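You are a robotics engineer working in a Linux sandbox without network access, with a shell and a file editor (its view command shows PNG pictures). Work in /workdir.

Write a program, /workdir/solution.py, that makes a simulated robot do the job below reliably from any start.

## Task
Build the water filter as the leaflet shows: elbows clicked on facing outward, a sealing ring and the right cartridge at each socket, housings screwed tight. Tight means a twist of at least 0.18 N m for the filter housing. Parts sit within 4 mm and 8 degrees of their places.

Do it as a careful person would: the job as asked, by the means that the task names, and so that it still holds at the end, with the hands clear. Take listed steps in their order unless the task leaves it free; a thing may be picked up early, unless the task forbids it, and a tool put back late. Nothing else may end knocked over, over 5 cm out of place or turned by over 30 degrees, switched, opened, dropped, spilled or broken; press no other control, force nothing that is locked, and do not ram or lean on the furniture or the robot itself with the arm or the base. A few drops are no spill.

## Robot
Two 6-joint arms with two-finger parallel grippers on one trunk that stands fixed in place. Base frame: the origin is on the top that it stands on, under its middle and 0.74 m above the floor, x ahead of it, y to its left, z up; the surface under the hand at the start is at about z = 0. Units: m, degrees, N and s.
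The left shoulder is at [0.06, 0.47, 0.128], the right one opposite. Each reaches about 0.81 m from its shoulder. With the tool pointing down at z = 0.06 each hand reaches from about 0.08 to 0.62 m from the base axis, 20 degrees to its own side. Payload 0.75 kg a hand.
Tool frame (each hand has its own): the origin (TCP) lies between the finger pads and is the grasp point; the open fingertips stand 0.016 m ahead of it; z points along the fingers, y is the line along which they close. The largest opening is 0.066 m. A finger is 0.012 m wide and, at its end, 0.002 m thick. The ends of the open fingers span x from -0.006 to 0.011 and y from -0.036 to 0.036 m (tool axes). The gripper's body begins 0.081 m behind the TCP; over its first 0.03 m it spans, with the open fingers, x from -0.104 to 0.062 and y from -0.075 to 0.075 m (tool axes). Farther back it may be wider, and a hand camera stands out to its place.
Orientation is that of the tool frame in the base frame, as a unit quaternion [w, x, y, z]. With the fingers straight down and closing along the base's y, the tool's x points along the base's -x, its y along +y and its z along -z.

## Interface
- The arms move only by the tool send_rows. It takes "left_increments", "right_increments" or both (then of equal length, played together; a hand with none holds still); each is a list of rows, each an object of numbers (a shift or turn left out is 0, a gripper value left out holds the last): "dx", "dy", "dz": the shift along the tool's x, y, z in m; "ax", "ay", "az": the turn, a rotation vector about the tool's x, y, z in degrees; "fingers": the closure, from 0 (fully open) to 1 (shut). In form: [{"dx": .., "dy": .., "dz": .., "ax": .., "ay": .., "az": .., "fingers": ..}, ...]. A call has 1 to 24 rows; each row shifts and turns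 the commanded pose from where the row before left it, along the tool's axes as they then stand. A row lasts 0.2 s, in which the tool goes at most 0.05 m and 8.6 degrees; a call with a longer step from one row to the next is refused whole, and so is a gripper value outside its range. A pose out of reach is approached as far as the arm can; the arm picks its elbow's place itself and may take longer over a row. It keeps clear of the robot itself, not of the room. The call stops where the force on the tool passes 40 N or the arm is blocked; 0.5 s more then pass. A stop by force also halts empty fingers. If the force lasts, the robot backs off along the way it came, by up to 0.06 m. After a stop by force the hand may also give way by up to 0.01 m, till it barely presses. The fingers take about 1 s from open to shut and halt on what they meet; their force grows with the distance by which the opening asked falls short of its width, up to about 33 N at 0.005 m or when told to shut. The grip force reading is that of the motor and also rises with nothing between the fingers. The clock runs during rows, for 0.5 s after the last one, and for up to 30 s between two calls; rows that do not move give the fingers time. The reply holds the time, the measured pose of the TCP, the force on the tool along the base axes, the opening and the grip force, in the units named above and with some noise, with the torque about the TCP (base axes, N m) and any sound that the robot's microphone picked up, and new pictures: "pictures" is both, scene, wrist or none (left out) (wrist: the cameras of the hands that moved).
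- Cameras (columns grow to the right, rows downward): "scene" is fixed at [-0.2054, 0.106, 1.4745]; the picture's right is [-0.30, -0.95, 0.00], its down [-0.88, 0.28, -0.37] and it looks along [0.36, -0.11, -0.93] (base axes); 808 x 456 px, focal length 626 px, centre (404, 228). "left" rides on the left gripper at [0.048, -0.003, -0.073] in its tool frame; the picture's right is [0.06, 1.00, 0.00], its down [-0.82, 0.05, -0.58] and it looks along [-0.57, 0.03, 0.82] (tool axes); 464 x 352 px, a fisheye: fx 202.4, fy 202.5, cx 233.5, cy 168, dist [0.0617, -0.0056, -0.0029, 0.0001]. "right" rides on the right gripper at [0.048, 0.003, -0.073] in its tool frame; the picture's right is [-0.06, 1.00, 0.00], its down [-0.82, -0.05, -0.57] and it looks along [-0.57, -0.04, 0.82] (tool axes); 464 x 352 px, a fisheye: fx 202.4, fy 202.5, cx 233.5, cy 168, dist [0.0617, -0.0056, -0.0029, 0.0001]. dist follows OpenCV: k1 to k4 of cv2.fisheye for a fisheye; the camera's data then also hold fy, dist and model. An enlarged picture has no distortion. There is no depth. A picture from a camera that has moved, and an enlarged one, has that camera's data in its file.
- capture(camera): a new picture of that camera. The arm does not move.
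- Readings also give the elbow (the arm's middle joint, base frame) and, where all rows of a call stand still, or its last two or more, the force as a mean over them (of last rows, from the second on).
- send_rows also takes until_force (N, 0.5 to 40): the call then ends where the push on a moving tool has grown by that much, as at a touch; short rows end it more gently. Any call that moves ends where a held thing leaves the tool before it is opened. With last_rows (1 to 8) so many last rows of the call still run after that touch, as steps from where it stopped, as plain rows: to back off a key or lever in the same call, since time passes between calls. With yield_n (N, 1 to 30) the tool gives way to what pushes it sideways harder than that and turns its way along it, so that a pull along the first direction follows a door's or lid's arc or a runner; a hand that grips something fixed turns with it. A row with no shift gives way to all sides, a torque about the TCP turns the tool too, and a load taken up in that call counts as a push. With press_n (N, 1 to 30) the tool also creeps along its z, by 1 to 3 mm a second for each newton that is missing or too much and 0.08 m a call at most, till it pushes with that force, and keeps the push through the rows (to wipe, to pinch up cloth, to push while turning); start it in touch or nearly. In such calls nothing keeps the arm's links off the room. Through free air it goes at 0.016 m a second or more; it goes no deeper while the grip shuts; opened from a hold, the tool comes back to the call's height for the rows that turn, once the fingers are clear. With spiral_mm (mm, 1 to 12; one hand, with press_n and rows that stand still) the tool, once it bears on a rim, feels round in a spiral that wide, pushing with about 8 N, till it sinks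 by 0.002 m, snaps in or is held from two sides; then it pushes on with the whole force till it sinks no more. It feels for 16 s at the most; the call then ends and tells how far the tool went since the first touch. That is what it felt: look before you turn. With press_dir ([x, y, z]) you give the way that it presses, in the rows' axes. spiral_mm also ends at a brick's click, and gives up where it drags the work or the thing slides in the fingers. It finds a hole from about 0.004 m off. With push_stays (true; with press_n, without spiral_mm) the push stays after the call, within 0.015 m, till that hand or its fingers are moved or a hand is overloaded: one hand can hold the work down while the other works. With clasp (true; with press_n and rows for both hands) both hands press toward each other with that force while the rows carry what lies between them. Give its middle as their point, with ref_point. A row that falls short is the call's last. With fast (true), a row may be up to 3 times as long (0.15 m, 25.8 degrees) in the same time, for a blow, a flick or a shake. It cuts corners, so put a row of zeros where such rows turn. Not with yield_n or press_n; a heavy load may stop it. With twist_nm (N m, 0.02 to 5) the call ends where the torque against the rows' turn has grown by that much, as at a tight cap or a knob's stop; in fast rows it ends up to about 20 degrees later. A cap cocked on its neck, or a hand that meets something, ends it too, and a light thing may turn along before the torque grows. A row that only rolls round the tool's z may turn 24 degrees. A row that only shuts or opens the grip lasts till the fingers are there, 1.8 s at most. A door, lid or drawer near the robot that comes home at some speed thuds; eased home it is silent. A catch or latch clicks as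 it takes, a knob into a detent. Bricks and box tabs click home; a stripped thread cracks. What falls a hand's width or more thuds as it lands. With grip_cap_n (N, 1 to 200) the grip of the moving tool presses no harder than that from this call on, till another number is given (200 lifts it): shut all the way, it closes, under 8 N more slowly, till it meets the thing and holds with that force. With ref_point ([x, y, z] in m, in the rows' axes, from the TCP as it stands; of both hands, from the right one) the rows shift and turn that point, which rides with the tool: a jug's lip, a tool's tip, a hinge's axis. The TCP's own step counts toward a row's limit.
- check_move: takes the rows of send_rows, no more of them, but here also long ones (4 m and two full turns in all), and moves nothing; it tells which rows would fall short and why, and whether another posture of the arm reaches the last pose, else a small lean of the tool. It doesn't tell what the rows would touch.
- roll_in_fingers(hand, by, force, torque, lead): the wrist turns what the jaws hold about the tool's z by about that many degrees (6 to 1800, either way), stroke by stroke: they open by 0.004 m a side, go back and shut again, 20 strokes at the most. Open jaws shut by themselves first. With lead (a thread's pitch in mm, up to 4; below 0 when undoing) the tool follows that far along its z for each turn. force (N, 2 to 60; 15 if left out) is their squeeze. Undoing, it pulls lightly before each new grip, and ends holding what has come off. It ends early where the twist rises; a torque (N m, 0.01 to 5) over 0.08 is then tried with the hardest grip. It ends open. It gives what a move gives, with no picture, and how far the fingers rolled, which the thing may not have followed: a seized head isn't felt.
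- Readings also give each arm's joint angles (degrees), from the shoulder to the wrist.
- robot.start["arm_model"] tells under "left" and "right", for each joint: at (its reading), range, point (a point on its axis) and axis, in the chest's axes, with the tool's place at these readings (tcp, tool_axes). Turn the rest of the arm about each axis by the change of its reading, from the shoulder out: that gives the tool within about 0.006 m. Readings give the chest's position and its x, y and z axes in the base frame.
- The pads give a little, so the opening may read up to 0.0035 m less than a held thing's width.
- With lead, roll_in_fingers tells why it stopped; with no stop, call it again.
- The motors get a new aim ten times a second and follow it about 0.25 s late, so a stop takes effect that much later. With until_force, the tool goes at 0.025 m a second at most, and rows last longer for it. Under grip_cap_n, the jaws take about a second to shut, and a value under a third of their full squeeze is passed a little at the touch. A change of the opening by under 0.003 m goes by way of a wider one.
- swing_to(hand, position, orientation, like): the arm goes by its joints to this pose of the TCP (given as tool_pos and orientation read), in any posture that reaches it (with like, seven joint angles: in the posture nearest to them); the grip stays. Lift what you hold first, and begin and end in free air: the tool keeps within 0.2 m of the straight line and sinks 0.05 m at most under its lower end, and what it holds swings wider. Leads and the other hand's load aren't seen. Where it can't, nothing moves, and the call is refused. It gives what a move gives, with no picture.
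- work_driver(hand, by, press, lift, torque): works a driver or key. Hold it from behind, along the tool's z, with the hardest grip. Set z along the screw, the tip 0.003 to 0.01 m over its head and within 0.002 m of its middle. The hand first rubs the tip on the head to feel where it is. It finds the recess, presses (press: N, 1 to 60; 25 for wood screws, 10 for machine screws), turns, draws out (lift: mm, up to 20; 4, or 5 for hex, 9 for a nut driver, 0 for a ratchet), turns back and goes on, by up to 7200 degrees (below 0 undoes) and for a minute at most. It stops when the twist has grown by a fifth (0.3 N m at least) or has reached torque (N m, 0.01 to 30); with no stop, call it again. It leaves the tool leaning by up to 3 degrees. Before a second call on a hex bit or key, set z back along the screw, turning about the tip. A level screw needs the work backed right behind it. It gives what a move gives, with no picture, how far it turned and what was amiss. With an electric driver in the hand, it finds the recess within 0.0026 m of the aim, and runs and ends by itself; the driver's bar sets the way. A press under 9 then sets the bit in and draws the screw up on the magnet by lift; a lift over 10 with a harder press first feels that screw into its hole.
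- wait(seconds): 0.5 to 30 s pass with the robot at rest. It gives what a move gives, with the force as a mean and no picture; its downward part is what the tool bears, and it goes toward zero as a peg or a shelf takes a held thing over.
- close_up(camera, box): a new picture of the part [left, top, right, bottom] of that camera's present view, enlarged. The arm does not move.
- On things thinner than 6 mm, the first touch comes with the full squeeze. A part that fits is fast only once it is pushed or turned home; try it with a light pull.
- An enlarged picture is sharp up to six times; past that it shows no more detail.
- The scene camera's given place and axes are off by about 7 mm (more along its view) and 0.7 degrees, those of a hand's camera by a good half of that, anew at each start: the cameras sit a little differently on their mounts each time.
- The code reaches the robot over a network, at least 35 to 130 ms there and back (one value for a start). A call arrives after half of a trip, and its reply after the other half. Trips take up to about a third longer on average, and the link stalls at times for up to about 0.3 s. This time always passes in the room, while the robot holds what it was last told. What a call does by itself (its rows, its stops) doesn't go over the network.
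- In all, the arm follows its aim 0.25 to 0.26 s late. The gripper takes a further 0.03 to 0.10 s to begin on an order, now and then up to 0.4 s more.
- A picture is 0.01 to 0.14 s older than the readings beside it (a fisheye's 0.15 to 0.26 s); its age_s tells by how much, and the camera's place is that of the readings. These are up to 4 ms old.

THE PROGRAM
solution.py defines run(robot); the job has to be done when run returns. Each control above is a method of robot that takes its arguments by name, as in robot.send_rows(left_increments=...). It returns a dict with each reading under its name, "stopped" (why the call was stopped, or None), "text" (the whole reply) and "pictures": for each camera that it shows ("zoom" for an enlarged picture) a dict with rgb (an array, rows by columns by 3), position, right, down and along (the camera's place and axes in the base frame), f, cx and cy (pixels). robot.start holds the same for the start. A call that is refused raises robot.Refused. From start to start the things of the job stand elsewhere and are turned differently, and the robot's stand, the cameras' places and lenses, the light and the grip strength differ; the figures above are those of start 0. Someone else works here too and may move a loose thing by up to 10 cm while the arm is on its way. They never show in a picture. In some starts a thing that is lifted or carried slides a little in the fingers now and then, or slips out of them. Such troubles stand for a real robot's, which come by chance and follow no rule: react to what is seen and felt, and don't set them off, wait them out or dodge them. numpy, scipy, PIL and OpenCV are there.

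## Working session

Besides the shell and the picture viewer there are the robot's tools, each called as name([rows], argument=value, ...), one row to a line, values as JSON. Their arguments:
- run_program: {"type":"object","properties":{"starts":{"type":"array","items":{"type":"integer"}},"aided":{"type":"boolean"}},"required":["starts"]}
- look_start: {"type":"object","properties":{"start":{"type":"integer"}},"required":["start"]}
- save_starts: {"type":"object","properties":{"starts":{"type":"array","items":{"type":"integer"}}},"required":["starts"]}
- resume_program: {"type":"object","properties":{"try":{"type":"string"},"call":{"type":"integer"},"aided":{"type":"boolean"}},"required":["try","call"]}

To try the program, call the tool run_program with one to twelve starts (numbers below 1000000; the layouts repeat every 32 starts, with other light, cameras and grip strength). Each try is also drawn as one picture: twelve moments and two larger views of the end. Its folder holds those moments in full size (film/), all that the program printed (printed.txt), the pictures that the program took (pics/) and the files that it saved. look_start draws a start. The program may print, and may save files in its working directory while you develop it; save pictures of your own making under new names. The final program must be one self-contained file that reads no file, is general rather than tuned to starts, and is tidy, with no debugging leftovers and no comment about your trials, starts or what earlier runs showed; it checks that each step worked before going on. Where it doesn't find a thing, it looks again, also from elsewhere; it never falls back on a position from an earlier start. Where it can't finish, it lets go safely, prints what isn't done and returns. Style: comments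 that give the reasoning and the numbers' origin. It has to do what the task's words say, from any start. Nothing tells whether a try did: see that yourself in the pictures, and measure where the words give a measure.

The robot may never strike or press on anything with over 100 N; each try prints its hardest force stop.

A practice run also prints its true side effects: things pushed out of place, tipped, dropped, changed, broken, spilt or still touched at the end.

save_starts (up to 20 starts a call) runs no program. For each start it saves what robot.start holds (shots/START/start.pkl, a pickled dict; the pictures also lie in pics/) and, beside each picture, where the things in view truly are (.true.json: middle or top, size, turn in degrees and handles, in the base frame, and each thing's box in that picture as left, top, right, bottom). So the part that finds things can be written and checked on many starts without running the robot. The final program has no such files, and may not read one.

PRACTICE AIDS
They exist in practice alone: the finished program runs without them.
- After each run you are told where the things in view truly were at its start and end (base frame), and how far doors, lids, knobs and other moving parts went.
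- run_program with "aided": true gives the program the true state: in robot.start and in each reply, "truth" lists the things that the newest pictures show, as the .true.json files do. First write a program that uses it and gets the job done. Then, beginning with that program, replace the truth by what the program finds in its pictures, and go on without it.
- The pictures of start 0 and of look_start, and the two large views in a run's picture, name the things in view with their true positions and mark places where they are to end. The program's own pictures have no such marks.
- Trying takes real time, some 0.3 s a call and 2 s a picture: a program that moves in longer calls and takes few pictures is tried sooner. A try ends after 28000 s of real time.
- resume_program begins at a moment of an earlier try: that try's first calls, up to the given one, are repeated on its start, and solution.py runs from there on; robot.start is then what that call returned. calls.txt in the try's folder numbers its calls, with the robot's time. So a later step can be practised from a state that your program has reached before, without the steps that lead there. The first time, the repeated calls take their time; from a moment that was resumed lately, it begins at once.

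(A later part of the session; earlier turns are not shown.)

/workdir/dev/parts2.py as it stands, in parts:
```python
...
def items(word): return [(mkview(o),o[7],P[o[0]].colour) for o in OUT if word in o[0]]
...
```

run_program(starts=[86,87,88,91,92,93,94,95,96,98,100,103])

```text
start 86: the program ran to its end; ended at 1405 s after 893 calls; force stops 0; side effects: none; picture: runs/045_start86/film.png
truly, at the start (base frame, m): filter base middle [0.31, -0.074, 0.027], turned -12.0 degrees; sealing ring middle [0.267, 0.307, 0.023], turned 85.0 degrees; sediment cartridge middle [0.37, 0.216, 0.065], turned 85.0 degrees; sealing ring middle [0.26, 0.226, 0.023], turned 85.0 degrees; carbon cartridge middle [0.39, 0.138, 0.065], turned -18.0 degrees; sealing ring middle [0.253, 0.144, 0.023], turned 85.0 degrees; membrane cartridge middle [0.339, 0.404, 0.053], turned 51.0 degrees; filter housing middle [0.342, -0.225, 0.075], turned 167.0 degrees; filter housing middle [0.372, -0.329, 0.075], turned -120.0 degrees; filter housing middle [0.364, -0.452, 0.075], turned 128.0 degrees; blue elbow middle [0.203, -0.202, 0.016], turned -135.0 degrees; green elbow middle [0.242, -0.37, 0.028], turned 128.0 degrees; ribbed board middle [0.33, 0.22, 0.014], turned -95.0 degrees; peg board middle [0.366, -0.329, 0.012], turned -92.0 degrees; leaflet middle [0.63, -0.065, 0.133], turned -89.0 degrees
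truly, at the end (base frame, m): filter base middle [0.308, -0.081, 0.027], turned -13.0 degrees; sealing ring middle [0.312, -0.062, 0.033], turned -147.0 degrees; sediment cartridge middle [0.229, -0.042, 0.083], turned -33.0 degrees; sealing ring middle [0.229, -0.041, 0.033], turned 28.0 degrees; carbon cartridge middle [0.313, -0.062, 0.083], turned -107.0 degrees; sealing ring middle [0.396, -0.081, 0.033], turned 146.0 degrees; membrane cartridge middle [0.396, -0.082, 0.083], turned -52.0 degrees; filter housing middle [0.229, -0.041, 0.097], turned 17.0 degrees; filter housing middle [0.396, -0.081, 0.097], turned -169.0 degrees; filter housing middle [0.312, -0.061, 0.097], turned 13.0 degrees; blue elbow middle [0.185, -0.099, 0.046], turned -13.0 degrees; green elbow middle [0.409, -0.152, 0.046], turned -14.0 degrees; peg board middle [0.366, -0.329, 0.012], turned -92.0 degrees; ribbed board middle [0.329, 0.221, 0.014], turned -95.0 degrees; folded t-shirt middle [0.326, 0.7, 0.03], turned -89.0 degrees; folded t-shirt middle [0.334, 0.703, 0.01], turned -91.0 degrees
The filter is built.

start 87: the program ran to its end; ended at 1492 s after 941 calls; force stops 0; side effects: none; picture: runs/045_start87/film.png
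truly, at the start (base frame, m): filter base middle [0.276, -0.011, 0.027], turned -9.0 degrees; sealing ring middle [0.278, 0.313, 0.023], turned 86.0 degrees; sediment cartridge middle [0.428, 0.23, 0.065], turned 63.0 degrees; sealing ring middle [0.273, 0.232, 0.023], turned 86.0 degrees; carbon cartridge middle [0.432, 0.142, 0.065], turned 48.0 degrees; sealing ring middle [0.267, 0.15, 0.023], turned 86.0 degrees; membrane cartridge middle [0.343, 0.307, 0.065], turned 99.0 degrees; filter housing middle [0.434, -0.165, 0.063], turned 105.0 degrees; filter housing middle [0.345, -0.369, 0.075], turned 113.0 degrees; filter housing middle [0.318, -0.463, 0.075], turned 96.0 degrees; blue elbow middle [0.262, -0.188, 0.016], turned 12.0 degrees; green elbow middle [0.23, -0.339, 0.028], turned 97.0 degrees; ribbed board middle [0.342, 0.227, 0.014], turned -94.0 degrees; peg board middle [0.329, -0.357, 0.012], turned -92.0 degrees; leaflet middle [0.613, -0.078, 0.133], turned -92.0 degrees
truly, at the end (base frame, m): filter base middle [0.276, -0.011, 0.027], turned -11.0 degrees; sealing ring middle [0.195, 0.025, 0.033], turned -15.0 degrees; sediment cartridge middle [0.195, 0.025, 0.083], turned -127.0 degrees; sealing ring middle [0.279, 0.01, 0.033], turned -13.0 degrees; carbon cartridge middle [0.28, 0.008, 0.083], turned -11.0 degrees; sealing ring middle [0.364, -0.008, 0.033], turned -135.0 degrees; membrane cartridge middle [0.364, -0.008, 0.083], turned -121.0 degrees; filter housing middle [0.364, -0.007, 0.097], turned 88.0 degrees; filter housing middle [0.28, 0.009, 0.097], turned 113.0 degrees; filter housing middle [0.195, 0.025, 0.097], turned 133.0 degrees; blue elbow middle [0.154, -0.034, 0.046], turned -11.0 degrees; green elbow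 middle [0.38, -0.078, 0.046], turned -12.0 degrees; peg board middle [0.329, -0.357, 0.012], turned -92.0 degrees; ribbed board middle [0.342, 0.227, 0.014], turned -94.0 degrees; folded t-shirt middle [0.326, 0.7, 0.03], turned -89.0 degrees; folded t-shirt middle [0.334, 0.703, 0.01], turned -91.0 degrees
Setback: the filter housing has slipped out of the fingers.
The filter is built.

start 88: the program ran to its end; ended at 1540 s after 971 calls; force stops 0; side effects: none; picture: runs/045_start88/film.png
truly, at the start (base frame, m): filter base middle [0.242, 0.009, 0.027], turned 162.0 degrees; sealing ring middle [0.286, 0.335, 0.023], turned 90.0 degrees; sediment cartridge middle [0.396, 0.253, 0.065], turned 90.0 degrees; sealing ring middle [0.286, 0.253, 0.023], turned 90.0 degrees; carbon cartridge middle [0.367, 0.195, 0.065], turned 63.0 degrees; sealing ring middle [0.286, 0.171, 0.023], turned 90.0 degrees; membrane cartridge middle [0.387, 0.416, 0.053], turned 114.0 degrees; filter housing middle [0.319, -0.161, 0.063], turned 89.0 degrees; filter housing middle [0.342, -0.325, 0.075], turned -5.0 degrees; filter housing middle [0.385, -0.445, 0.075], turned -126.0 degrees; blue elbow middle [0.193, -0.217, 0.016], turned -106.0 degrees; green elbow middle [0.259, -0.337, 0.028], turned 57.0 degrees; ribbed board middle [0.356, 0.253, 0.014], turned -90.0 degrees; leaflet middle [0.62, -0.041, 0.133], turned -89.0 degrees; peg board middle [0.364, -0.352, 0.012], turned -94.0 degrees
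truly, at the end (base frame, m): filter base middle [0.24, 0.001, 0.027], turned 161.0 degrees; sealing ring middle [0.234, -0.018, 0.033], turned 146.0 degrees; sediment cartridge middle [0.316, -0.045, 0.083], turned 118.0 degrees; sealing ring middle [0.316, -0.045, 0.033], turned 42.0 degrees; carbon cartridge middle [0.234, -0.018, 0.083], turned -165.0 degrees; sealing ring middle [0.153, 0.011, 0.033], turned 132.0 degrees; membrane cartridge middle [0.152, 0.009, 0.083], turned 36.0 degrees; filter housing middle [0.153, 0.01, 0.097], turned 140.0 degrees; filter housing middle [0.234, -0.018, 0.097], turned -75.0 degrees; filter housing middle [0.316, -0.045, 0.097], turned -165.0 degrees; blue elbow middle [0.364, 0.008, 0.046], turned 161.0 degrees; green elbow middle [0.146, 0.082, 0.046], turned 161.0 degrees; peg board middle [0.364, -0.352, 0.012], turned -94.0 degrees; ribbed board middle [0.356, 0.253, 0.014], turned -90.0 degrees; folded t-shirt middle [0.325, 0.7, 0.03], turned -89.0 degrees; folded t-shirt middle [0.333, 0.703, 0.01], turned -91.0 degrees
Setback: the blue elbow has slipped out of the fingers.
The filter is built.

start 91: the program ran to its end; ended at 1428 s after 864 calls; force stops 0; side effects: none; picture: runs/045_start91/film.png
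truly, at the start (base frame, m): filter base middle [0.239, -0.022, 0.027], turned -163.0 degrees; sealing ring middle [0.265, 0.304, 0.023], turned 90.0 degrees; sediment cartridge middle [0.533, 0.213, 0.015], turned -95.0 degrees; sealing ring middle [0.265, 0.222, 0.023], turned 90.0 degrees; carbon cartridge middle [0.403, 0.134, 0.065], turned 70.0 degrees; sealing ring middle [0.264, 0.14, 0.023], turned 90.0 degrees; membrane cartridge middle [0.47, 0.411, 0.015], turned 167.0 degrees; filter housing middle [0.421, -0.257, 0.075], turned 129.0 degrees; filter housing middle [0.313, -0.348, 0.075], turned 168.0 degrees; filter housing middle [0.307, -0.524, 0.027], turned 179.0 degrees; blue elbow middle [0.276, -0.197, 0.016], turned 43.0 degrees; green elbow middle [0.238, -0.383, 0.028], turned 83.0 degrees; ribbed board middle [0.335, 0.222, 0.014], turned -90.0 degrees; peg board middle [0.312, -0.332, 0.012], turned -95.0 degrees; leaflet middle [0.58, -0.072, 0.133], turned -91.0 degrees
truly, at the end (base frame, m): filter base middle [0.239, -0.031, 0.027], turned -163.0 degrees; sealing ring middle [0.245, -0.05, 0.033], turned -29.0 degrees; sediment cartridge middle [0.328, -0.025, 0.083], turned -23.0 degrees; sealing ring middle [0.327, -0.024, 0.033], turned 139.0 degrees; carbon cartridge middle [0.245, -0.051, 0.083], turned -33.0 degrees; sealing ring middle [0.163, -0.075, 0.033], turned 1.0 degrees; membrane cartridge middle [0.163, -0.075, 0.083], turned 97.0 degrees; filter housing middle [0.327, -0.025, 0.097], turned 124.0 degrees; filter housing middle [0.245, -0.05, 0.097], turned 89.0 degrees; filter housing middle [0.162, -0.075, 0.097], turned -35.0 degrees; blue elbow middle [0.336, 0.047, 0.046], turned -163.0 degrees; green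 elbow middle [0.115, -0.02, 0.046], turned -163.0 degrees; peg board middle [0.312, -0.332, 0.012], turned -95.0 degrees; ribbed board middle [0.334, 0.222, 0.014], turned -90.0 degrees; folded t-shirt middle [0.325, 0.7, 0.03], turned -89.0 degrees; red t-shirt middle [0.114, 0.692, 0.02], its own corners (two of the hem, then the upper outer ends) [[0.07, 0.713, 0.001], [0.101, 0.709, 0.002], [0.052, 0.722, 0.003], [0.144, 0.638, 0.001]], the middle of its top edge [0.121, 0.761, 0.002], 28% lying open
The filter is built.

start 92: the program ran to its end; ended at 1898 s after 1134 calls; force stops 0; side effects: none; picture: runs/045_start92/film.png
truly, at the start (base frame, m): filter base middle [0.303, -0.045, 0.027], turned -143.0 degrees; sealing ring middle [0.27, 0.351, 0.023], turned 85.0 degrees; sediment cartridge middle [0.414, 0.26, 0.065], turned -12.0 degrees; sealing ring middle [0.262, 0.269, 0.023], turned 85.0 degrees; carbon cartridge middle [0.425, 0.169, 0.065], turned -112.0 degrees; sealing ring middle [0.255, 0.187, 0.023], turned 85.0 degrees; membrane cartridge middle [0.392, 0.404, 0.053], turned -154.0 degrees; filter housing middle [0.45, -0.262, 0.075], turned -103.0 degrees; filter housing middle [0.538, -0.352, 0.028], turned 90.0 degrees; filter housing middle [0.448, -0.453, 0.075], turned 73.0 degrees; blue elbow middle [0.322, -0.308, 0.028], turned 25.0 degrees; green elbow middle [0.36, -0.363, 0.028], turned -164.0 degrees; ribbed board middle [0.332, 0.263, 0.014], turned -95.0 degrees; peg board middle [0.349, -0.341, 0.012], turned -90.0 degrees; leaflet middle [0.623, -0.06, 0.133], turned -89.0 degrees
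truly, at the end (base frame, m): filter base middle [0.307, -0.054, 0.027], turned -147.0 degrees; sealing ring middle [0.246, -0.117, 0.033], turned -108.0 degrees; sediment cartridge middle [0.39, -0.025, 0.083], turned 36.0 degrees; sealing ring middle [0.317, -0.071, 0.033], turned -95.0 degrees; carbon cartridge middle [0.319, -0.071, 0.083], turned 132.0 degrees; sealing ring middle [0.391, -0.024, 0.033], turned -109.0 degrees; membrane cartridge middle [0.246, -0.118, 0.083], turned -122.0 degrees; filter housing middle [0.39, -0.024, 0.097], turned -168.0 degrees; filter housing middle [0.245, -0.117, 0.097], turned -5.0 degrees; filter housing middle [0.318, -0.071, 0.097], turned 116.0 degrees; blue elbow middle [0.379, 0.047, 0.046], turned -147.0 degrees; green elbow middle [0.185, -0.077, 0.046], turned -148.0 degrees; peg board middle [0.35, -0.34, 0.012], turned -90.0 degrees; ribbed board middle [0.332, 0.263, 0.014], turned -95.0 degrees; folded t-shirt middle [0.325, 0.7, 0.03], turned -89.0 degrees; folded t-shirt middle [0.333, 0.703, 0.01], turned -91.0 degrees
Setback: the blue elbow is not where it was.
Setback: something is in the way of the filter housing.
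Setback: the filter housing has slipped out of the fingers.
The filter is built.

start 93: the program ran to its end; ended at 1486 s after 961 calls; force stops 0; side effects: none; picture: runs/045_start93/film.png
truly, at the start (base frame, m): filter base middle [0.375, -0.05, 0.027], turned -101.0 degrees; sealing ring middle [0.274, 0.342, 0.023], turned 93.0 degrees; sediment cartridge middle [0.388, 0.265, 0.065], turned 93.0 degrees; sealing ring middle [0.278, 0.26, 0.023], turned 93.0 degrees; carbon cartridge middle [0.35, 0.148, 0.065], turned 26.0 degrees; sealing ring middle [0.282, 0.178, 0.023], turned 93.0 degrees; membrane cartridge middle [0.38, 0.387, 0.065], turned 34.0 degrees; filter housing middle [0.379, -0.272, 0.075], turned 90.0 degrees; filter housing middle [0.325, -0.382, 0.075], turned 53.0 degrees; filter housing middle [0.441, -0.45, 0.075], turned 133.0 degrees; blue elbow middle [0.306, -0.272, 0.028], turned -4.0 degrees; green elbow middle [0.213, -0.408, 0.028], turned -115.0 degrees; ribbed board middle [0.348, 0.263, 0.014], turned -87.0 degrees; peg board middle [0.339, -0.359, 0.012], turned -90.0 degrees; leaflet middle [0.604, 0.049, 0.133], turned -92.0 degrees
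truly, at the end (base frame, m): filter base middle [0.372, -0.051, 0.027], turned -102.0 degrees; sealing ring middle [0.373, -0.14, 0.033], turned -84.0 degrees; sediment cartridge middle [0.41, 0.028, 0.083], turned 53.0 degrees; sealing ring middle [0.411, 0.029, 0.032], turned -11.0 degrees; carbon cartridge middle [0.391, -0.056, 0.083], turned 69.0 degrees; sealing ring middle [0.392, -0.055, 0.033], turned 111.0 degrees; membrane cartridge middle [0.373, -0.14, 0.083], turned 106.0 degrees; filter housing middle [0.391, -0.056, 0.097], turned 12.0 degrees; filter housing middle [0.373, -0.14, 0.097], turned 14.0 degrees; filter housing middle [0.41, 0.028, 0.097], turned 94.0 degrees; blue elbow middle [0.351, 0.071, 0.046], turned -102.0 degrees; green elbow middle [0.302, -0.154, 0.046], turned -103.0 degrees; peg board middle [0.339, -0.359, 0.012], turned -90.0 degrees; ribbed board middle [0.348, 0.263, 0.014], turned -87.0 degrees; folded t-shirt middle [0.325, 0.7, 0.03], turned -89.0 degrees; red t-shirt middle [0.114, 0.692, 0.02], its own corners (two of the hem, then the upper outer ends) [[0.07, 0.713, 0.001], [0.101, 0.709, 0.002], [0.052, 0.722, 0.003], [0.144, 0.638, 0.001]], the middle of its top edge [0.121, 0.761, 0.002], 28% lying open
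The filter is built.

start 94: the program ran to its end; ended at 1404 s after 895 calls; force stops 0; side effects: none; picture: runs/045_start94/film.png
truly, at the start (base frame, m): filter base middle [0.293, -0.031, 0.027], turned -26.0 degrees; sealing ring middle [0.247, 0.334, 0.023], turned 86.0 degrees; sediment cartridge middle [0.394, 0.245, 0.065], turned -15.0 degrees; sealing ring middle [0.241, 0.253, 0.023], turned 86.0 degrees; carbon cartridge middle [0.355, 0.143, 0.065], turned 160.0 degrees; sealing ring middle [0.234, 0.171, 0.023], turned 86.0 degrees; membrane cartridge middle [0.411, 0.445, 0.015], turned 176.0 degrees; filter housing middle [0.356, -0.225, 0.075], turned 116.0 degrees; filter housing middle [0.406, -0.305, 0.075], turned -89.0 degrees; filter housing middle [0.422, -0.522, 0.027], turned -175.0 degrees; blue elbow middle [0.291, -0.21, 0.028], turned -85.0 degrees; green elbow middle [0.267, -0.289, 0.028], turned 160.0 degrees; ribbed board middle [0.31, 0.247, 0.014], turned -94.0 degrees; leaflet middle [0.603, -0.085, 0.133], turned -87.0 degrees; peg board middle [0.336, -0.326, 0.012], turned -86.0 degrees
truly, at the end (base frame, m): filter base middle [0.293, -0.033, 0.027], turned -28.0 degrees; sealing ring middle [0.378, -0.055, 0.033], turned -33.0 degrees; sediment cartridge middle [0.227, 0.026, 0.083], turned 137.0 degrees; sealing ring middle [0.227, 0.026, 0.033], turned -33.0 degrees; carbon cartridge middle [0.302, -0.016, 0.083], turned -18.0 degrees; sealing ring middle [0.302, -0.014, 0.033], turned -119.0 degrees; membrane cartridge middle [0.378, -0.057, 0.083], turned 97.0 degrees; filter housing middle [0.378, -0.056, 0.097], turned 56.0 degrees; filter housing middle [0.302, -0.015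, 0.097], turned -123.0 degrees; filter housing middle [0.226, 0.026, 0.097], turned -63.0 degrees; blue elbow middle [0.169, -0.019, 0.046], turned -28.0 degrees; green elbow middle [0.372, -0.128, 0.046], turned -28.0 degrees; peg board middle [0.336, -0.326, 0.012], turned -86.0 degrees; ribbed board middle [0.31, 0.247, 0.014], turned -94.0 degrees; folded t-shirt middle [0.325, 0.7, 0.03], turned -89.0 degrees; folded t-shirt middle [0.334, 0.703, 0.01], turned -91.0 degrees
The filter is built.

start 95: the program ran to its end; ended at 1414 s after 904 calls; force stops 0; side effects: none; picture: runs/045_start95/film.png
truly, at the start (base frame, m): filter base middle [0.237, -0.038, 0.027], turned -156.0 degrees; sealing ring middle [0.242, 0.337, 0.023], turned 106.0 degrees; sediment cartridge middle [0.432, 0.308, 0.065], turned 58.0 degrees; sealing ring middle [0.264, 0.258, 0.023], turned 106.0 degrees; carbon cartridge middle [0.448, 0.07, 0.053], turned -96.0 degrees; sealing ring middle [0.287, 0.179, 0.023], turned 106.0 degrees; membrane cartridge middle [0.385, 0.372, 0.065], turned -95.0 degrees; filter housing middle [0.546, -0.33, 0.027], turned -93.0 degrees; filter housing middle [0.365, -0.34, 0.075], turned -45.0 degrees; filter housing middle [0.348, -0.434, 0.075], turned 74.0 degrees; blue elbow middle [0.296, -0.19, 0.016], turned 169.0 degrees; green elbow middle [0.245, -0.353, 0.028], turned 10.0 degrees; ribbed board middle [0.332, 0.277, 0.014], turned -74.0 degrees; peg board middle [0.339, -0.353, 0.012], turned -92.0 degrees; leaflet middle [0.613, -0.023, 0.133], turned -91.0 degrees
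truly, at the end (base frame, m): filter base middle [0.236, -0.041, 0.027], turned -159.0 degrees; sealing ring middle [0.163, -0.092, 0.033], turned 6.0 degrees; sediment cartridge middle [0.324, -0.029, 0.083], turned -27.0 degrees; sealing ring middle [0.243, -0.06, 0.033], turned 36.0 degrees; carbon cartridge middle [0.243, -0.061, 0.083], turned -105.0 degrees; sealing ring middle [0.324, -0.028, 0.033], turned -39.0 degrees; membrane cartridge middle [0.162, -0.091, 0.083], turned 167.0 degrees; filter housing middle [0.163, -0.091, 0.097], turned -135.0 degrees; filter housing middle [0.323, -0.029, 0.097], turned -60.0 degrees; filter housing middle [0.243, -0.06, 0.097], turned 43.0 degrees; blue elbow middle [0.326, 0.043, 0.046], turned -159.0 degrees; green elbow middle [0.112, -0.04, 0.046], turned -159.0 degrees; peg board middle [0.339, -0.353, 0.012], turned -92.0 degrees; ribbed board middle [0.332, 0.277, 0.014], turned -74.0 degrees; folded t-shirt middle [0.326, 0.7, 0.03], turned -89.0 degrees; folded t-shirt middle [0.334, 0.703, 0.01], turned -91.0 degrees
The filter is built.

start 96: the program ran to its end; ended at 1644 s after 1006 calls; force stops 0; side effects: none; picture: runs/045_start96/film.png
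truly, at the start (base frame, m): filter base middle [0.254, 0.008, 0.027], turned 166.0 degrees; sealing ring middle [0.288, 0.389, 0.023], turned 72.0 degrees; sediment cartridge middle [0.333, 0.296, 0.065], turned 31.0 degrees; sealing ring middle [0.262, 0.311, 0.023], turned 72.0 degrees; carbon cartridge middle [0.406, 0.182, 0.065], turned -72.0 degrees; sealing ring middle [0.237, 0.233, 0.023], turned 72.0 degrees; membrane cartridge middle [0.42, 0.341, 0.065], turned 49.0 degrees; filter housing middle [0.426, -0.239, 0.075], turned -5.0 degrees; filter housing middle [0.427, -0.343, 0.075], turned 123.0 degrees; filter housing middle [0.526, -0.515, 0.027], turned -137.0 degrees; blue elbow middle [0.356, -0.187, 0.009], turned -19.0 degrees; green elbow middle [0.292, -0.396, 0.028], turned -156.0 degrees; leaflet middle [0.614, -0.072, 0.133], turned -86.0 degrees; ribbed board middle [0.329, 0.289, 0.014], turned -108.0 degrees; peg board middle [0.359, -0.335, 0.012], turned -91.0 degrees
truly, at the end (base frame, m): filter base middle [0.252, 0.003, 0.027], turned 163.0 degrees; sealing ring middle [0.246, -0.016, 0.033], turned 179.0 degrees; sediment cartridge middle [0.329, -0.042, 0.083], turned -30.0 degrees; sealing ring middle [0.165, 0.009, 0.033], turned -141.0 degrees; carbon cartridge middle [0.246, -0.016, 0.083], turned 151.0 degrees; sealing ring middle [0.328, -0.042, 0.033], turned 56.0 degrees; membrane cartridge middle [0.164, 0.008, 0.083], turned 32.0 degrees; filter housing middle [0.246, -0.016, 0.097], turned -28.0 degrees; filter housing middle [0.329, -0.042, 0.097], turned 147.0 degrees; filter housing middle [0.164, 0.009, 0.097], turned 88.0 degrees; blue elbow middle [0.376, 0.013, 0.046], turned 163.0 degrees; green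 elbow middle [0.156, 0.081, 0.046], turned 163.0 degrees; peg board middle [0.359, -0.335, 0.012], turned -91.0 degrees; ribbed board middle [0.329, 0.289, 0.014], turned -108.0 degrees; folded t-shirt middle [0.326, 0.7, 0.03], turned -89.0 degrees; folded t-shirt middle [0.334, 0.703, 0.01], turned -91.0 degrees
Setback: the filter housing has slipped out of the fingers.
The filter is built.

start 98: the program ran to its end; ended at 1408 s after 854 calls; force stops 0; side effects: none; picture: runs/045_start98/film.png
truly, at the start (base frame, m): filter base middle [0.32, -0.042, 0.027], turned -90.0 degrees; sealing ring middle [0.291, 0.365, 0.023], turned 78.0 degrees; sediment cartridge middle [0.333, 0.249, 0.065], turned -145.0 degrees; sealing ring middle [0.273, 0.285, 0.023], turned 78.0 degrees; carbon cartridge middle [0.374, 0.112, 0.041], turned -36.0 degrees; sealing ring middle [0.256, 0.205, 0.023], turned 78.0 degrees; membrane cartridge middle [0.371, 0.362, 0.065], turned 98.0 degrees; filter housing middle [0.388, -0.237, 0.075], turned 94.0 degrees; filter housing middle [0.32, -0.27, 0.075], turned 92.0 degrees; filter housing middle [0.371, -0.446, 0.075], turned -7.0 degrees; blue elbow middle [0.203, -0.216, 0.016], turned -156.0 degrees; green elbow middle [0.236, -0.384, 0.028], turned 38.0 degrees; ribbed board middle [0.342, 0.27, 0.014], turned -102.0 degrees; peg board middle [0.354, -0.326, 0.012], turned -86.0 degrees; leaflet middle [0.629, -0.111, 0.133], turned -90.0 degrees
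truly, at the end (base frame, m): filter base middle [0.318, -0.045, 0.027], turned -92.0 degrees; sealing ring middle [0.341, 0.04, 0.033], turned 32.0 degrees; sediment cartridge middle [0.341, 0.04, 0.083], turned -146.0 degrees; sealing ring middle [0.337, -0.045, 0.033], turned 121.0 degrees; carbon cartridge middle [0.339, -0.046, 0.083], turned -76.0 degrees; sealing ring middle [0.335, -0.132, 0.033], turned -42.0 degrees; membrane cartridge middle [0.336, -0.132, 0.083], turned -94.0 degrees; filter housing middle [0.335, -0.131, 0.097], turned -19.0 degrees; filter housing middle [0.338, -0.045, 0.097], turned 85.0 degrees; filter housing middle [0.341, 0.041, 0.097], turned 15.0 degrees; blue elbow middle [0.276, 0.072, 0.046], turned -92.0 degrees; green elbow middle [0.269, -0.159, 0.046], turned -92.0 degrees; peg board middle [0.354, -0.326, 0.012], turned -86.0 degrees; ribbed board middle [0.341, 0.271, 0.014], turned -102.0 degrees; folded t-shirt middle [0.325, 0.7, 0.03], turned -89.0 degrees; red t-shirt middle [0.114, 0.692, 0.02], its own corners (two of the hem, then the upper outer ends) [[0.07, 0.713, 0.001], [0.101, 0.709, 0.002], [0.052, 0.722, 0.003], [0.144, 0.638, 0.001]], the middle of its top edge [0.121, 0.761, 0.002], 28% lying open
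The filter is built.

start 100: the program ran to its end; ended at 1854 s after 1150 calls; force stops 0; side effects: none; picture: runs/045_start100/film.png
truly, at the start (base frame, m): filter base middle [0.307, -0.048, 0.027], turned -18.0 degrees; sealing ring middle [0.302, 0.304, 0.023], turned 87.0 degrees; sediment cartridge middle [0.44, 0.215, 0.065], turned -155.0 degrees; sealing ring middle [0.298, 0.222, 0.023], turned 87.0 degrees; carbon cartridge middle [0.369, 0.145, 0.065], turned -147.0 degrees; sealing ring middle [0.294, 0.14, 0.023], turned 87.0 degrees; membrane cartridge middle [0.369, 0.311, 0.065], turned -112.0 degrees; filter housing middle [0.5, -0.127, 0.027], turned 178.0 degrees; filter housing middle [0.37, -0.318, 0.075], turned 120.0 degrees; filter housing middle [0.44, -0.456, 0.075], turned 18.0 degrees; blue elbow middle [0.199, -0.259, 0.009], turned -67.0 degrees; green elbow middle [0.178, -0.344, 0.016], turned -147.0 degrees; ribbed board middle [0.368, 0.218, 0.014], turned -93.0 degrees; peg board middle [0.359, -0.334, 0.012], turned -90.0 degrees; leaflet middle [0.618, -0.033, 0.133], turned -91.0 degrees
truly, at the end (base frame, m): filter base middle [0.305, -0.05, 0.027], turned -17.0 degrees; sealing ring middle [0.393, -0.055, 0.033], turned -8.0 degrees; sediment cartridge middle [0.229, -0.006, 0.083], turned -142.0 degrees; sealing ring middle [0.311, -0.031, 0.033], turned 55.0 degrees; carbon cartridge middle [0.311, -0.032, 0.083], turned 8.0 degrees; sealing ring middle [0.228, -0.007, 0.033], turned -169.0 degrees; membrane cartridge middle [0.394, -0.056, 0.083], turned -152.0 degrees; filter housing middle [0.228, -0.007, 0.097], turned 82.0 degrees; filter housing middle [0.393, -0.056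, 0.097], turned 52.0 degrees; filter housing middle [0.311, -0.031, 0.097], turned -27.0 degrees; blue elbow middle [0.182, -0.062, 0.046], turned -16.0 degrees; green elbow middle [0.403, -0.127, 0.046], turned -17.0 degrees; peg board middle [0.359, -0.334, 0.012], turned -90.0 degrees; ribbed board middle [0.368, 0.218, 0.014], turned -93.0 degrees; folded t-shirt middle [0.326, 0.7, 0.03], turned -89.0 degrees; folded t-shirt middle [0.334, 0.703, 0.01], turned -91.0 degrees
Setback: the green elbow is not where it was.
Setback: the membrane cartridge has slipped out of the fingers.
The filter is built.

start 103: the program ran to its end; ended at 1527 s after 941 calls; force stops 0; side effects: none; picture: runs/045_start103/film.png
truly, at the start (base frame, m): filter base middle [0.193, -0.048, 0.027], turned 68.0 degrees; sealing ring middle [0.277, 0.338, 0.023], turned 94.0 degrees; sediment cartridge middle [0.368, 0.246, 0.065], turned -131.0 degrees; sealing ring middle [0.282, 0.256, 0.023], turned 94.0 degrees; carbon cartridge middle [0.364, 0.061, 0.015], turned -178.0 degrees; sealing ring middle [0.288, 0.175, 0.023], turned 94.0 degrees; membrane cartridge middle [0.349, 0.349, 0.065], turned -93.0 degrees; filter housing middle [0.369, -0.214, 0.075], turned 11.0 degrees; filter housing middle [0.43, -0.32, 0.075], turned 1.0 degrees; filter housing middle [0.368, -0.422, 0.075], turned 125.0 degrees; blue elbow middle [0.19, -0.276, 0.016], turned -53.0 degrees; green elbow middle [0.207, -0.377, 0.016], turned 133.0 degrees; ribbed board middle [0.352, 0.261, 0.014], turned -86.0 degrees; peg board middle [0.356, -0.337, 0.012], turned -90.0 degrees; leaflet middle [0.625, -0.05, 0.133], turned -90.0 degrees
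truly, at the end (base frame, m): filter base middle [0.191, -0.047, 0.027], turned 69.0 degrees; sealing ring middle [0.172, -0.04, 0.033], turned -168.0 degrees; sediment cartridge middle [0.141, -0.12, 0.083], turned -122.0 degrees; sealing ring middle [0.141, -0.119, 0.033], turned 87.0 degrees; carbon cartridge middle [0.172, -0.039, 0.083], turned 9.0 degrees; sealing ring middle [0.203, 0.042, 0.033], turned -139.0 degrees; membrane cartridge middle [0.203, 0.04, 0.083], turned 140.0 degrees; filter housing middle [0.204, 0.041, 0.097], turned -62.0 degrees; filter housing middle [0.141, -0.12, 0.097], turned -28.0 degrees; filter housing middle [0.173, -0.039, 0.097], turned 111.0 degrees; blue elbow middle [0.192, -0.171, 0.046], turned 69.0 degrees; green elbow middle [0.276, 0.044, 0.046], turned 68.0 degrees; peg board middle [0.356, -0.337, 0.012], turned -90.0 degrees; ribbed board middle [0.352, 0.261, 0.014], turned -86.0 degrees; folded t-shirt middle [0.325, 0.7, 0.03], turned -89.0 degrees; folded t-shirt middle [0.333, 0.703, 0.01], turned -91.0 degrees
Setback: the blue elbow is not where it was.
The filter is built.
```

```bash
cd /workdir; ls runs | tail -n 14; ls runs/045_start92 runs/045_start92/film; md5sum solution.py; cp solution.py tmp/solution_045.py
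```

```text
044_start84
044_start90
045_start100
045_start103
045_start86
045_start87
045_start88
045_start91
045_start92
045_start93
045_start94
045_start95
045_start96
045_start98
runs/045_start92:
calls.txt
film
film.png
pics
printed.txt
solution.py

runs/045_start92/film:
00_0s.png
01_45s.png
02_96s.png
03_182s.png
04_318s.png
05_447s.png
06_691s.png
07_943s.png
08_1166s.png
09_1363s.png
10_1679s.png
11_1898s.png
8c996aa40a7a1aa592b98e3938f43bf7  solution.py
```

View /workdir/runs/045_start92/film.png

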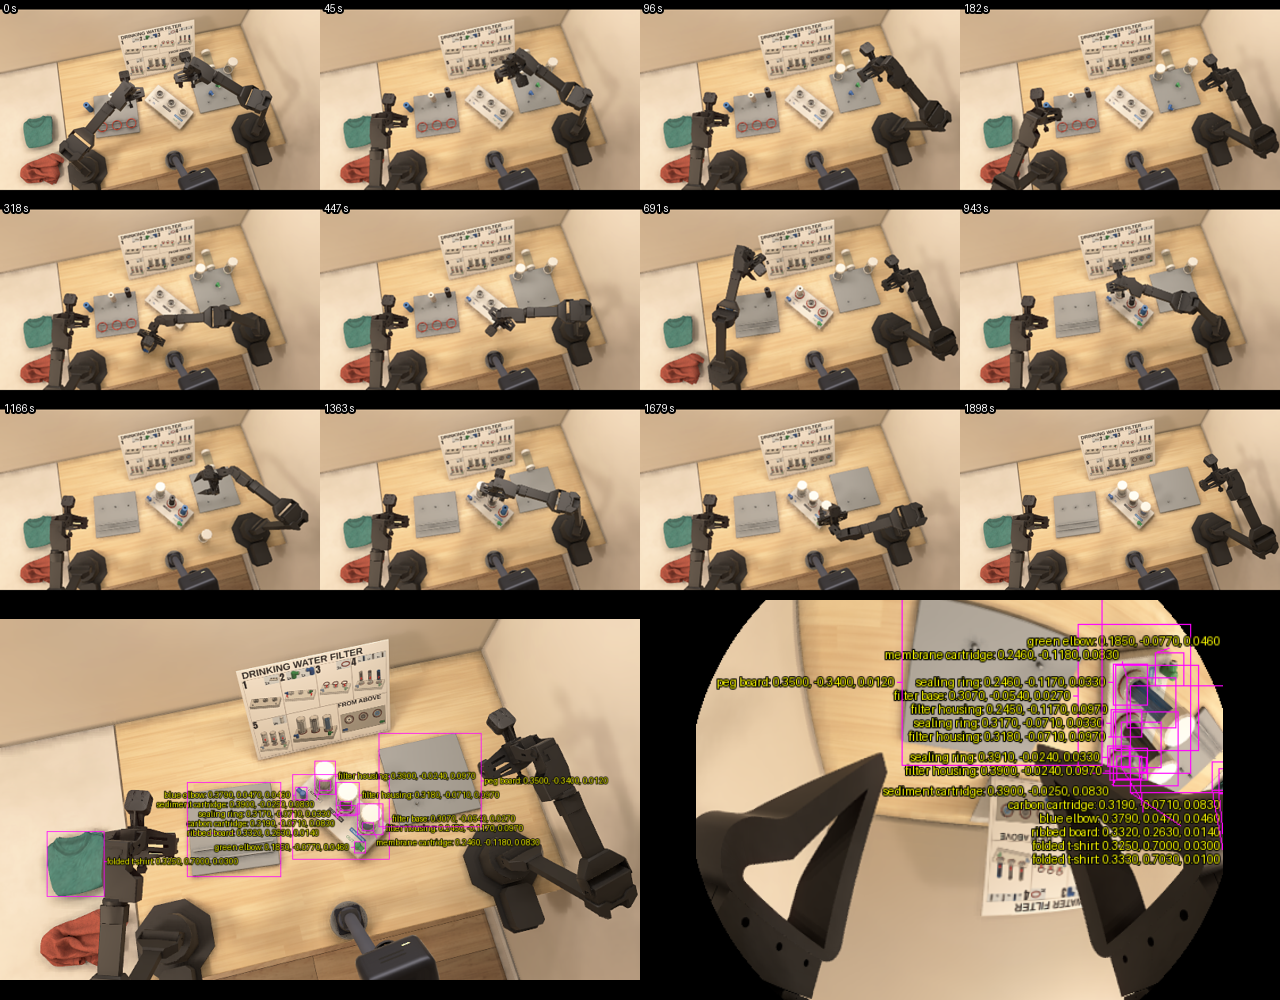

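```bash
cd /workdir; cmp solution.py runs/045_start92/solution.py && echo same; head -n 5 runs/045_start92/calls.txt | cut -c1-300; grep -n -i -E "roll_in|twist" runs/045_start92/calls.txt | cut -c1-260 | head -n 40; echo; grep -n -i -E "TIGHT|twist|torque" solution.py | head -n 60
```

```text
same
1 2.6 s send_rows
2 5.5 s send_rows
3 5.5 s capture
4 6.0 s capture
5 6.3 s capture

987:        """The torque of gravity on each joint. Rough masses do, since the sag's size is fitted."""
2376:# Fitting parts to the base, and screwing the housings tight.
2381:PITCH, THREAD, TIGHT = 0.004, 0.008, 0.37
2519:    def twist(self, arm):
2520:        """The torque against a clockwise turn. Only the last joint bears it, and that has little friction."""
2523:    def tighten(self, arm, cap):
2524:        """Turns on in small steps, each of which adds 0.15 N m at the thread's end; whether the housing is tight."""
2525:        twists = [self.twist(arm)]
2526:        while len(twists) < 5 or (twists[-1] > 0.15 and len(twists) < 16):
2527:            # A twist that is high and stays so has the base turning along.
2528:            if twists[-1] > TIGHT or sum(twist > TIGHT - 0.08 for twist in twists) > 3:
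2531:            twists.append(self.twist(arm))
2535:        """Makes a stroke, to its end or until the housing is tight; whether it is."""
2540:            stopped = arm.follow(path, 0.08, twist_nm=0.15)
2541:            if stopped and "torque" not in stopped:
2543:            if (stopped or self.twist(arm) > 0.15) and self.tighten(arm, cap):
2550:        """Turns a housing that rests on its thread until it is tight. Gives the arm that did it."""
2561:            is_tight = self.turn_on(arm, cap, degrees)
2563:            if is_tight:
2566:        raise Trouble("the housing does not get tight")
2636:        self.tight, self.is_checked = [], False
2719:        self.tight.append(housing)
2727:        return part is not None and (part.kind != "housing" or part in self.tight)
```

```bash
cd /workdir; for r in runs/045_*; do echo "$r: $(cat $r/printed.txt | tr '\n' '|' | cut -c1-300)"; done; ls dev; cat dev/tr.sh
```

```text
runs/045_start100: Setback: the green elbow is not where it was.|Setback: the membrane cartridge has slipped out of the fingers.|The filter is built.|
runs/045_start103: Setback: the blue elbow is not where it was.|The filter is built.|
runs/045_start86: The filter is built.|
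runs/045_start87: Setback: the filter housing has slipped out of the fingers.|The filter is built.|
runs/045_start88: Setback: the blue elbow has slipped out of the fingers.|The filter is built.|
runs/045_start91: The filter is built.|
runs/045_start92: Setback: the blue elbow is not where it was.|Setback: something is in the way of the filter housing.|Setback: the filter housing has slipped out of the fingers.|The filter is built.|
runs/045_start93: The filter is built.|
runs/045_start94: The filter is built.|
runs/045_start95: The filter is built.|
runs/045_start96: Setback: the filter housing has slipped out of the fingers.|The filter is built.|
runs/045_start98: The filter is built.|
__pycache__
aid.py
basefit.py
be.py
build.py
cal3.py
cal4.py
cam0.py
cm.py
col.py
col2.py
det1.py
det2.py
det3.py
det4.py
e.py
e1.py
e2.py
e3.py
e4.py
e5.py
ed.py
el.py
exp1.py
fingerfit.py
fo.py
fz.py
fz2.py
geomfit.py
hs.py
kin0.py
kinfit.py
kinfit2.py
kk.py
lf.py
lg.sh
lh.py
lk4.py
load.py
look0.py
m.py
mc.py
mont.py
np1.py
parts1.py
parts2.py
parts3.py
parts4.py
pl1.py
pl2.py
pl3.py
q1.py
q2.py
q3.py
q4.py
q5.py
reach.py
rs.py
s.sh
seg.sh
sp.py
st.py
st2.py
stem.py
stic.py
stic2.py
sv.py
sv2.py
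t1.py
t2.py
t3.py
t4.py
t5.py
t6.py
t7.py
t8.py
tail.py
tail_042.py
tail_plain.py
tr.sh
#!/bin/bash
# troubles of all runs with this prefix
for r in /workdir/runs/$1_*; do echo "== $(basename $r): $(tail -1 $r/printed.txt)"; grep ">>" $r/spy.txt | grep -E "TROUBLE|BUG|False|END|Error|missing \['" | grep -v " board " | cut -c4-${2:-130} | head -${3:-14}; grep -c "stopped.*force on the tool passed\|blocked" $r/spy.txt;  grep -o "^#[0-9]* .*heard: [a-z, ]*" $r/spy.txt | sed -E 's/^(#[0-9]+) .*heard: /\1 /' | tr '\n' ' '; echo; done
```

```bash
cd /workdir; sed -n 2374,2386p solution.py; sed -n 2515,2570p solution.py; grep -h -i -E "twist|tighten" runs/044_start69/spy.txt | cut -c1-200 | head -n 30
```

```text
# ---------------------------------------------------------------------------
# Fitting parts to the base, and screwing the housings tight.
# ---------------------------------------------------------------------------

# A housing sinks two turns of its 4 mm thread. The task asks for 0.18 N m; friction adds up to
# 0.14 N m to the wrist's reading, and from about 0.6 N m on the loose base turns along.
PITCH, THREAD, TIGHT = 0.004, 0.008, 0.37
# Where the fingers hold it for turning: the middle of its cap.
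CAP = 0.114 * Z


class Fitting(Handling):
        if not options:
            raise Trouble("no hand can turn the housing")
        return max(options, key=lambda option: option[0])[1:]

    def twist(self, arm):
        """The torque against a clockwise turn. Only the last joint bears it, and that has little friction."""
        return -arm.reading("moment") @ arm.read_pose[:3, 2]

    def tighten(self, arm, cap):
        """Turns on in small steps, each of which adds 0.15 N m at the thread's end; whether the housing is tight."""
        twists = [self.twist(arm)]
        while len(twists) < 5 or (twists[-1] > 0.15 and len(twists) < 16):
            # A twist that is high and stays so has the base turning along.
            if twists[-1] > TIGHT or sum(twist > TIGHT - 0.08 for twist in twists) > 3:
                return True
            arm.glide(turned(arm.tool, cap, -1.5))
            twists.append(self.twist(arm))
        return False

    def turn_on(self, arm, cap, degrees):
        """Makes a stroke, to its end or until the housing is tight; whether it is."""
        # Aiming a little deeper than the thread leads keeps the hand from lifting the base.
        path = arm.joints_for([shifted(turned(arm.tool, cap, -yaw), -(0.0015 + PITCH * yaw / 360) * Z)
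                               for yaw in range(10, degrees + 1, 10)])
        while len(path):
            stopped = arm.follow(path, 0.08, twist_nm=0.15)
            if stopped and "torque" not in stopped:
                raise Trouble(f"the {arm.side} hand met something")
            if (stopped or self.twist(arm) > 0.15) and self.tighten(arm, cap):
                return True
            # It was the joints' friction that stopped it.
            path = path[np.abs(path - arm.joints).max(1).argmin() + 1:] if stopped else []
        return False

    def screw(self, housing):
        """Turns a housing that rests on its thread until it is tight. Gives the arm that did it."""
        housing.pose = upright = self.bench.base.pose @ housing.seat
        arm, grip_pose, degrees = self.stroke(housing)
        sinking = PITCH * degrees / 360
        # The loose base slides by a few millimetres under a stroke, so each begins with a new look.
        for _ in range(int(1.5 * THREAD / sinking) + 1):
            self.reach(arm, housing, grip_pose)
            self.squeeze(arm, housing, grip_pose)
            self.bench.base.loosen(0.003, 1)
            # Closing has drawn the cap to the middle between the fingers.
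            cap = apply(arm.tool, apply(inv(arm.tool) @ housing.pose, CAP) * [1, 0, 1])
            is_tight = self.turn_on(arm, cap, degrees)
            self.withdraw(arm, OPEN)
            if is_tight:
                return arm
            housing.pose = pose(cap - CAP - sinking * Z, upright[:3, :3])
        raise Trouble("the housing does not get tight")

    # -- Aiming the spouts.

    def spout_miss(self, arm, elbow):
#510 t=758.7 send_rows {'left_increments': 24, 'twist_nm': 0.15} [0.3958, 0.0392, 0.1579] F[8.0, -10.1, 0.8] M[-0.27, 0.47, 0.02] w=0.0539 
#511 t=763.8 send_rows {'left_increments': 19, 'twist_nm': 0.15} [0.394, 0.0406, 0.1577] F[-7.5, 8.4, 1.2] M[0.19, 0.23, 0.06] w=0.0539 
>> 511 twist 0.1 z 156.1 F [-7.5  8.4  1.2]
#529 t=788.7 send_rows {'left_increments': 24, 'twist_nm': 0.15} [0.3939, 0.0414, 0.1559] F[0.4, 0.2, 0.9] M[0.24, 0.02, -0.01] w=0.0539 stopped in row 4 (left hand): the torque grew by the amount ask
>> 529 twist -0.03 z 155.5 F [0.4 0.2 0.9]
>> 530 twist 0.04 z 155.6 F [ 4.2 -7.4  2.7]
>> 531 twist 0.04 z 155.5 F [ 4.3 -6.8  2.5]
>> 532 twist 0.08 z 155.5 F [ 3.9 -5.6  2.2]
>> 533 twist 0.07 z 155.5 F [ 3.4 -2.  -2.8]
#534 t=798.8 send_rows {'left_increments': 24, 'twist_nm': 0.15} [0.3932, 0.0428, 0.156] F[-2.9, 2.2, -8.4] M[-0.23, 0.19, 0.08] w=0.0538 
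#535 t=802.9 send_rows {'left_increments': 16, 'twist_nm': 0.15} [0.3938, 0.0424, 0.1558] F[-6.5, 7.9, 3.8] M[-0.11, -0.39, 0.06] w=0.0538 
>> 535 twist 0.01 z 154.4 F [-6.5  7.9  3.8]
#548 t=827.3 send_rows {'left_increments': 24, 'twist_nm': 0.15} [0.393, 0.0433, 0.1548] F[1.3, -0.9, -0.3] M[-0.13, -0.15, 0.03] w=0.0537 
#549 t=831.9 send_rows {'left_increments': 19, 'twist_nm': 0.15} [0.3932, 0.0431, 0.1545] F[2.7, -3.4, 6.7] M[0.19, 0.03, 0.04] w=0.0537 stopped in row 19 (left hand): the torque grew by the amount as
>> 549 twist 0.06 z 152.9 F [ 2.7 -3.4  6.7]
>> 550 twist -0.02 z 152.9 F [-5.2  5.6 -0.2]
>> 551 twist -0.02 z 152.9 F [-3.5  4.6  1.2]
>> 552 twist 0.01 z 152.8 F [-3.5  4.6  0.4]
>> 553 twist 0.02 z 152.8 F [-3.2  5.2  0.4]
#566 t=860.8 send_rows {'left_increments': 24, 'twist_nm': 0.15} [0.3925, 0.0439, 0.1526] F[2.4, -3.8, 0.9] M[-0.3, -0.1, 0.04] w=0.0533 
#567 t=867.1 send_rows {'left_increments': 19, 'twist_nm': 0.15} [0.3925, 0.0438, 0.1526] F[-6.0, 7.5, -0.3] M[-0.22, -0.64, 0.06] w=0.0533 
>> 567 twist -0.04 z 151.0 F [-6.   7.5 -0.3]
#582 t=889.2 send_rows {'left_increments': 24, 'twist_nm': 0.15} [0.3918, 0.0453, 0.1499] F[1.2, -2.2, 2.2] M[0.68, 0.41, -0.06] w=0.0533 stopped in row 3 (left hand): the torque grew by the amount as
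>> 582 twist -0.13 z 149.6 F [ 1.2 -2.2  2.2]
>> 583 twist 0.01 z 149.6 F [ 4.7 -4.9 -2.6]
>> 584 twist 0.04 z 149.6 F [ 3.4 -3.8 -2.1]
>> 585 twist 0.04 z 149.5 F [ 6.6 -7.   2.8]
>> 586 twist 0.06 z 149.5 F [ 2.6 -4.4 -2.8]
#587 t=899.3 send_rows {'left_increments': 24, 'twist_nm': 0.15} [0.3921, 0.0447, 0.1498] F[-3.2, 3.7, 2.0] M[-0.09, -0.22, 0.06] w=0.0533 
#588 t=903.2 send_rows {'left_increments': 17, 'twist_nm': 0.15} [0.3921, 0.044, 0.1496] F[-4.1, 4.7, 0.7] M[-0.21, -0.52, 0.07] w=0.0533 
```

```bash
cd /workdir/tmp; cat > chk045.py <<'EOF'
import numpy as np
# start: base start, base end (x,y,yaw), rings, sed, carb, memb, housings, blue(x,y,yaw), green(x,y,yaw)   (mm)
D = {
86:((310,-74,-12),(308,-81,-13),[(312,-62),(229,-41),(396,-81)],(229,-42),(313,-62),(396,-82),[(229,-41),(396,-81),(312,-61)],(185,-99,-13),(409,-152,-14)),
87:((276,-11,-9),(276,-11,-11),[(195,25),(279,10),(364,-8)],(195,25),(280,8),(364,-8),[(364,-7),(280,9),(195,25)],(154,-34,-11),(380,-78,-12)),
88:((242,9,162),(240,1,161),[(234,-18),(316,-45),(153,11)],(316,-45),(234,-18),(152,9),[(153,10),(234,-18),(316,-45)],(364,8,161),(146,82,161)),
91:((239,-22,-163),(239,-31,-163),[(245,-50),(327,-24),(163,-75)],(328,-25),(245,-51),(163,-75),[(327,-25),(245,-50),(162,-75)],(336,47,-163),(115,-20,-163)),
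92:((303,-45,-143),(307,-54,-147),[(246,-117),(317,-71),(391,-24)],(390,-25),(319,-71),(246,-118),[(390,-24),(245,-117),(318,-71)],(379,47,-147),(185,-77,-148)),
93:((375,-50,-101),(372,-51,-102),[(373,-140),(411,29),(392,-55)],(410,28),(391,-56),(373,-140),[(391,-56),(373,-140),(410,28)],(351,71,-102),(302,-154,-103)),
94:((293,-31,-26),(293,-33,-28),[(378,-55),(227,26),(302,-14)],(227,26),(302,-16),(378,-57),[(378,-56),(302,-15),(226,26)],(169,-19,-28),(372,-128,-28)),
95:((237,-38,-156),(236,-41,-159),[(163,-92),(243,-60),(324,-28)],(324,-29),(243,-61),(162,-91),[(163,-91),(323,-29),(243,-60)],(326,43,-159),(112,-40,-159)),
96:((254,8,166),(252,3,163),[(246,-16),(165,9),(328,-42)],(329,-42),(246,-16),(164,8),[(246,-16),(329,-42),(164,9)],(376,13,163),(156,81,163)),
98:((320,-42,-90),(318,-45,-92),[(341,40),(337,-45),(335,-132)],(341,40),(339,-46),(336,-132),[(335,-131),(338,-45),(341,41)],(276,72,-92),(269,-159,-92)),
100:((307,-48,-18),(305,-50,-17),[(393,-55),(311,-31),(228,-7)],(229,-6),(311,-32),(394,-56),[(228,-7),(393,-56),(311,-31)],(182,-62,-16),(403,-127,-17)),
103:((193,-48,68),(191,-47,69),[(172,-40),(141,-119),(203,42)],(141,-120),(172,-39),(203,40),[(204,41),(141,-120),(173,-39)],(192,-171,69),(276,44,68)),
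}
for k,(b0,b,rings,s,c,m,hs,bl,gr) in D.items():
    a=np.radians(b[2]); R=np.array([[np.cos(a),np.sin(a)],[-np.sin(a),np.cos(a)]])
    L=lambda p:R@(np.array(p[:2],float)-b[:2])
    sock=np.array([[-86,20],[0,20],[86,20]])
    er=max(np.linalg.norm(np.array(sorted(map(tuple,map(L,rings))))-sock,axis=1))
    eh=max(np.linalg.norm(np.array(sorted(map(tuple,map(L,hs))))-sock,axis=1))
    ec=max(np.linalg.norm(np.array([L(s),L(c),L(m)])-sock,axis=1))
    print(k,"ring %.1f cart %.1f hous %.1f"%(er,ec,eh),"blue",L(bl).round(),bl[2]-b[2],"green",L(gr).round(),gr[2]-b[2],"base moved %.0f mm %d deg"%(np.hypot(b[0]-b0[0],b[1]-b0[1]),b[2]-b0[2]))
EOF
python3 chk045.py
```

```text
86 ring 1.2 cart 1.2 hous 1.2 blue [-116.  -45.] 0 green [114. -46.] -1 base moved 7 mm -1 deg
87 ring 1.6 cart 0.7 hous 0.8 blue [-115.  -46.] 0 green [115. -46.] -1 base moved 0 mm -2 deg
88 ring 1.5 cart 1.5 hous 1.5 blue [-115.  -47.] 0 green [115. -46.] 0 base moved 8 mm -1 deg
91 ring 1.0 cart 0.9 hous 0.7 blue [-116.  -46.] 0 green [115. -47.] 0 base moved 9 mm 0 deg
92 ring 1.0 cart 1.1 hous 1.0 blue [-115.  -45.] 0 green [115. -47.] -1 base moved 10 mm -4 deg
93 ring 1.6 cart 1.1 hous 1.1 blue [-115.  -46.] 0 green [115. -47.] -1 base moved 3 mm -1 deg
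94 ring 1.4 cart 1.3 hous 1.1 blue [-116.  -46.] 0 green [114. -47.] 0 base moved 2 mm -2 deg
95 ring 1.5 cart 1.3 hous 0.5 blue [-114.  -46.] 0 green [115. -45.] 0 base moved 3 mm -3 deg
96 ring 1.1 cart 1.0 hous 0.9 blue [-116.  -46.] 0 green [115. -47.] 0 base moved 5 mm -3 deg
98 ring 1.2 cart 1.1 hous 0.8 blue [-115.  -46.] 0 green [116. -45.] 0 base moved 4 mm -2 deg
100 ring 1.4 cart 1.1 hous 1.4 blue [-114.  -47.] 1 green [116. -45.] 0 base moved 3 mm 1 deg
103 ring 1.6 cart 0.9 hous 1.1 blue [-115.  -45.] 0 green [115. -47.] -1 base moved 2 mm 1 deg
```

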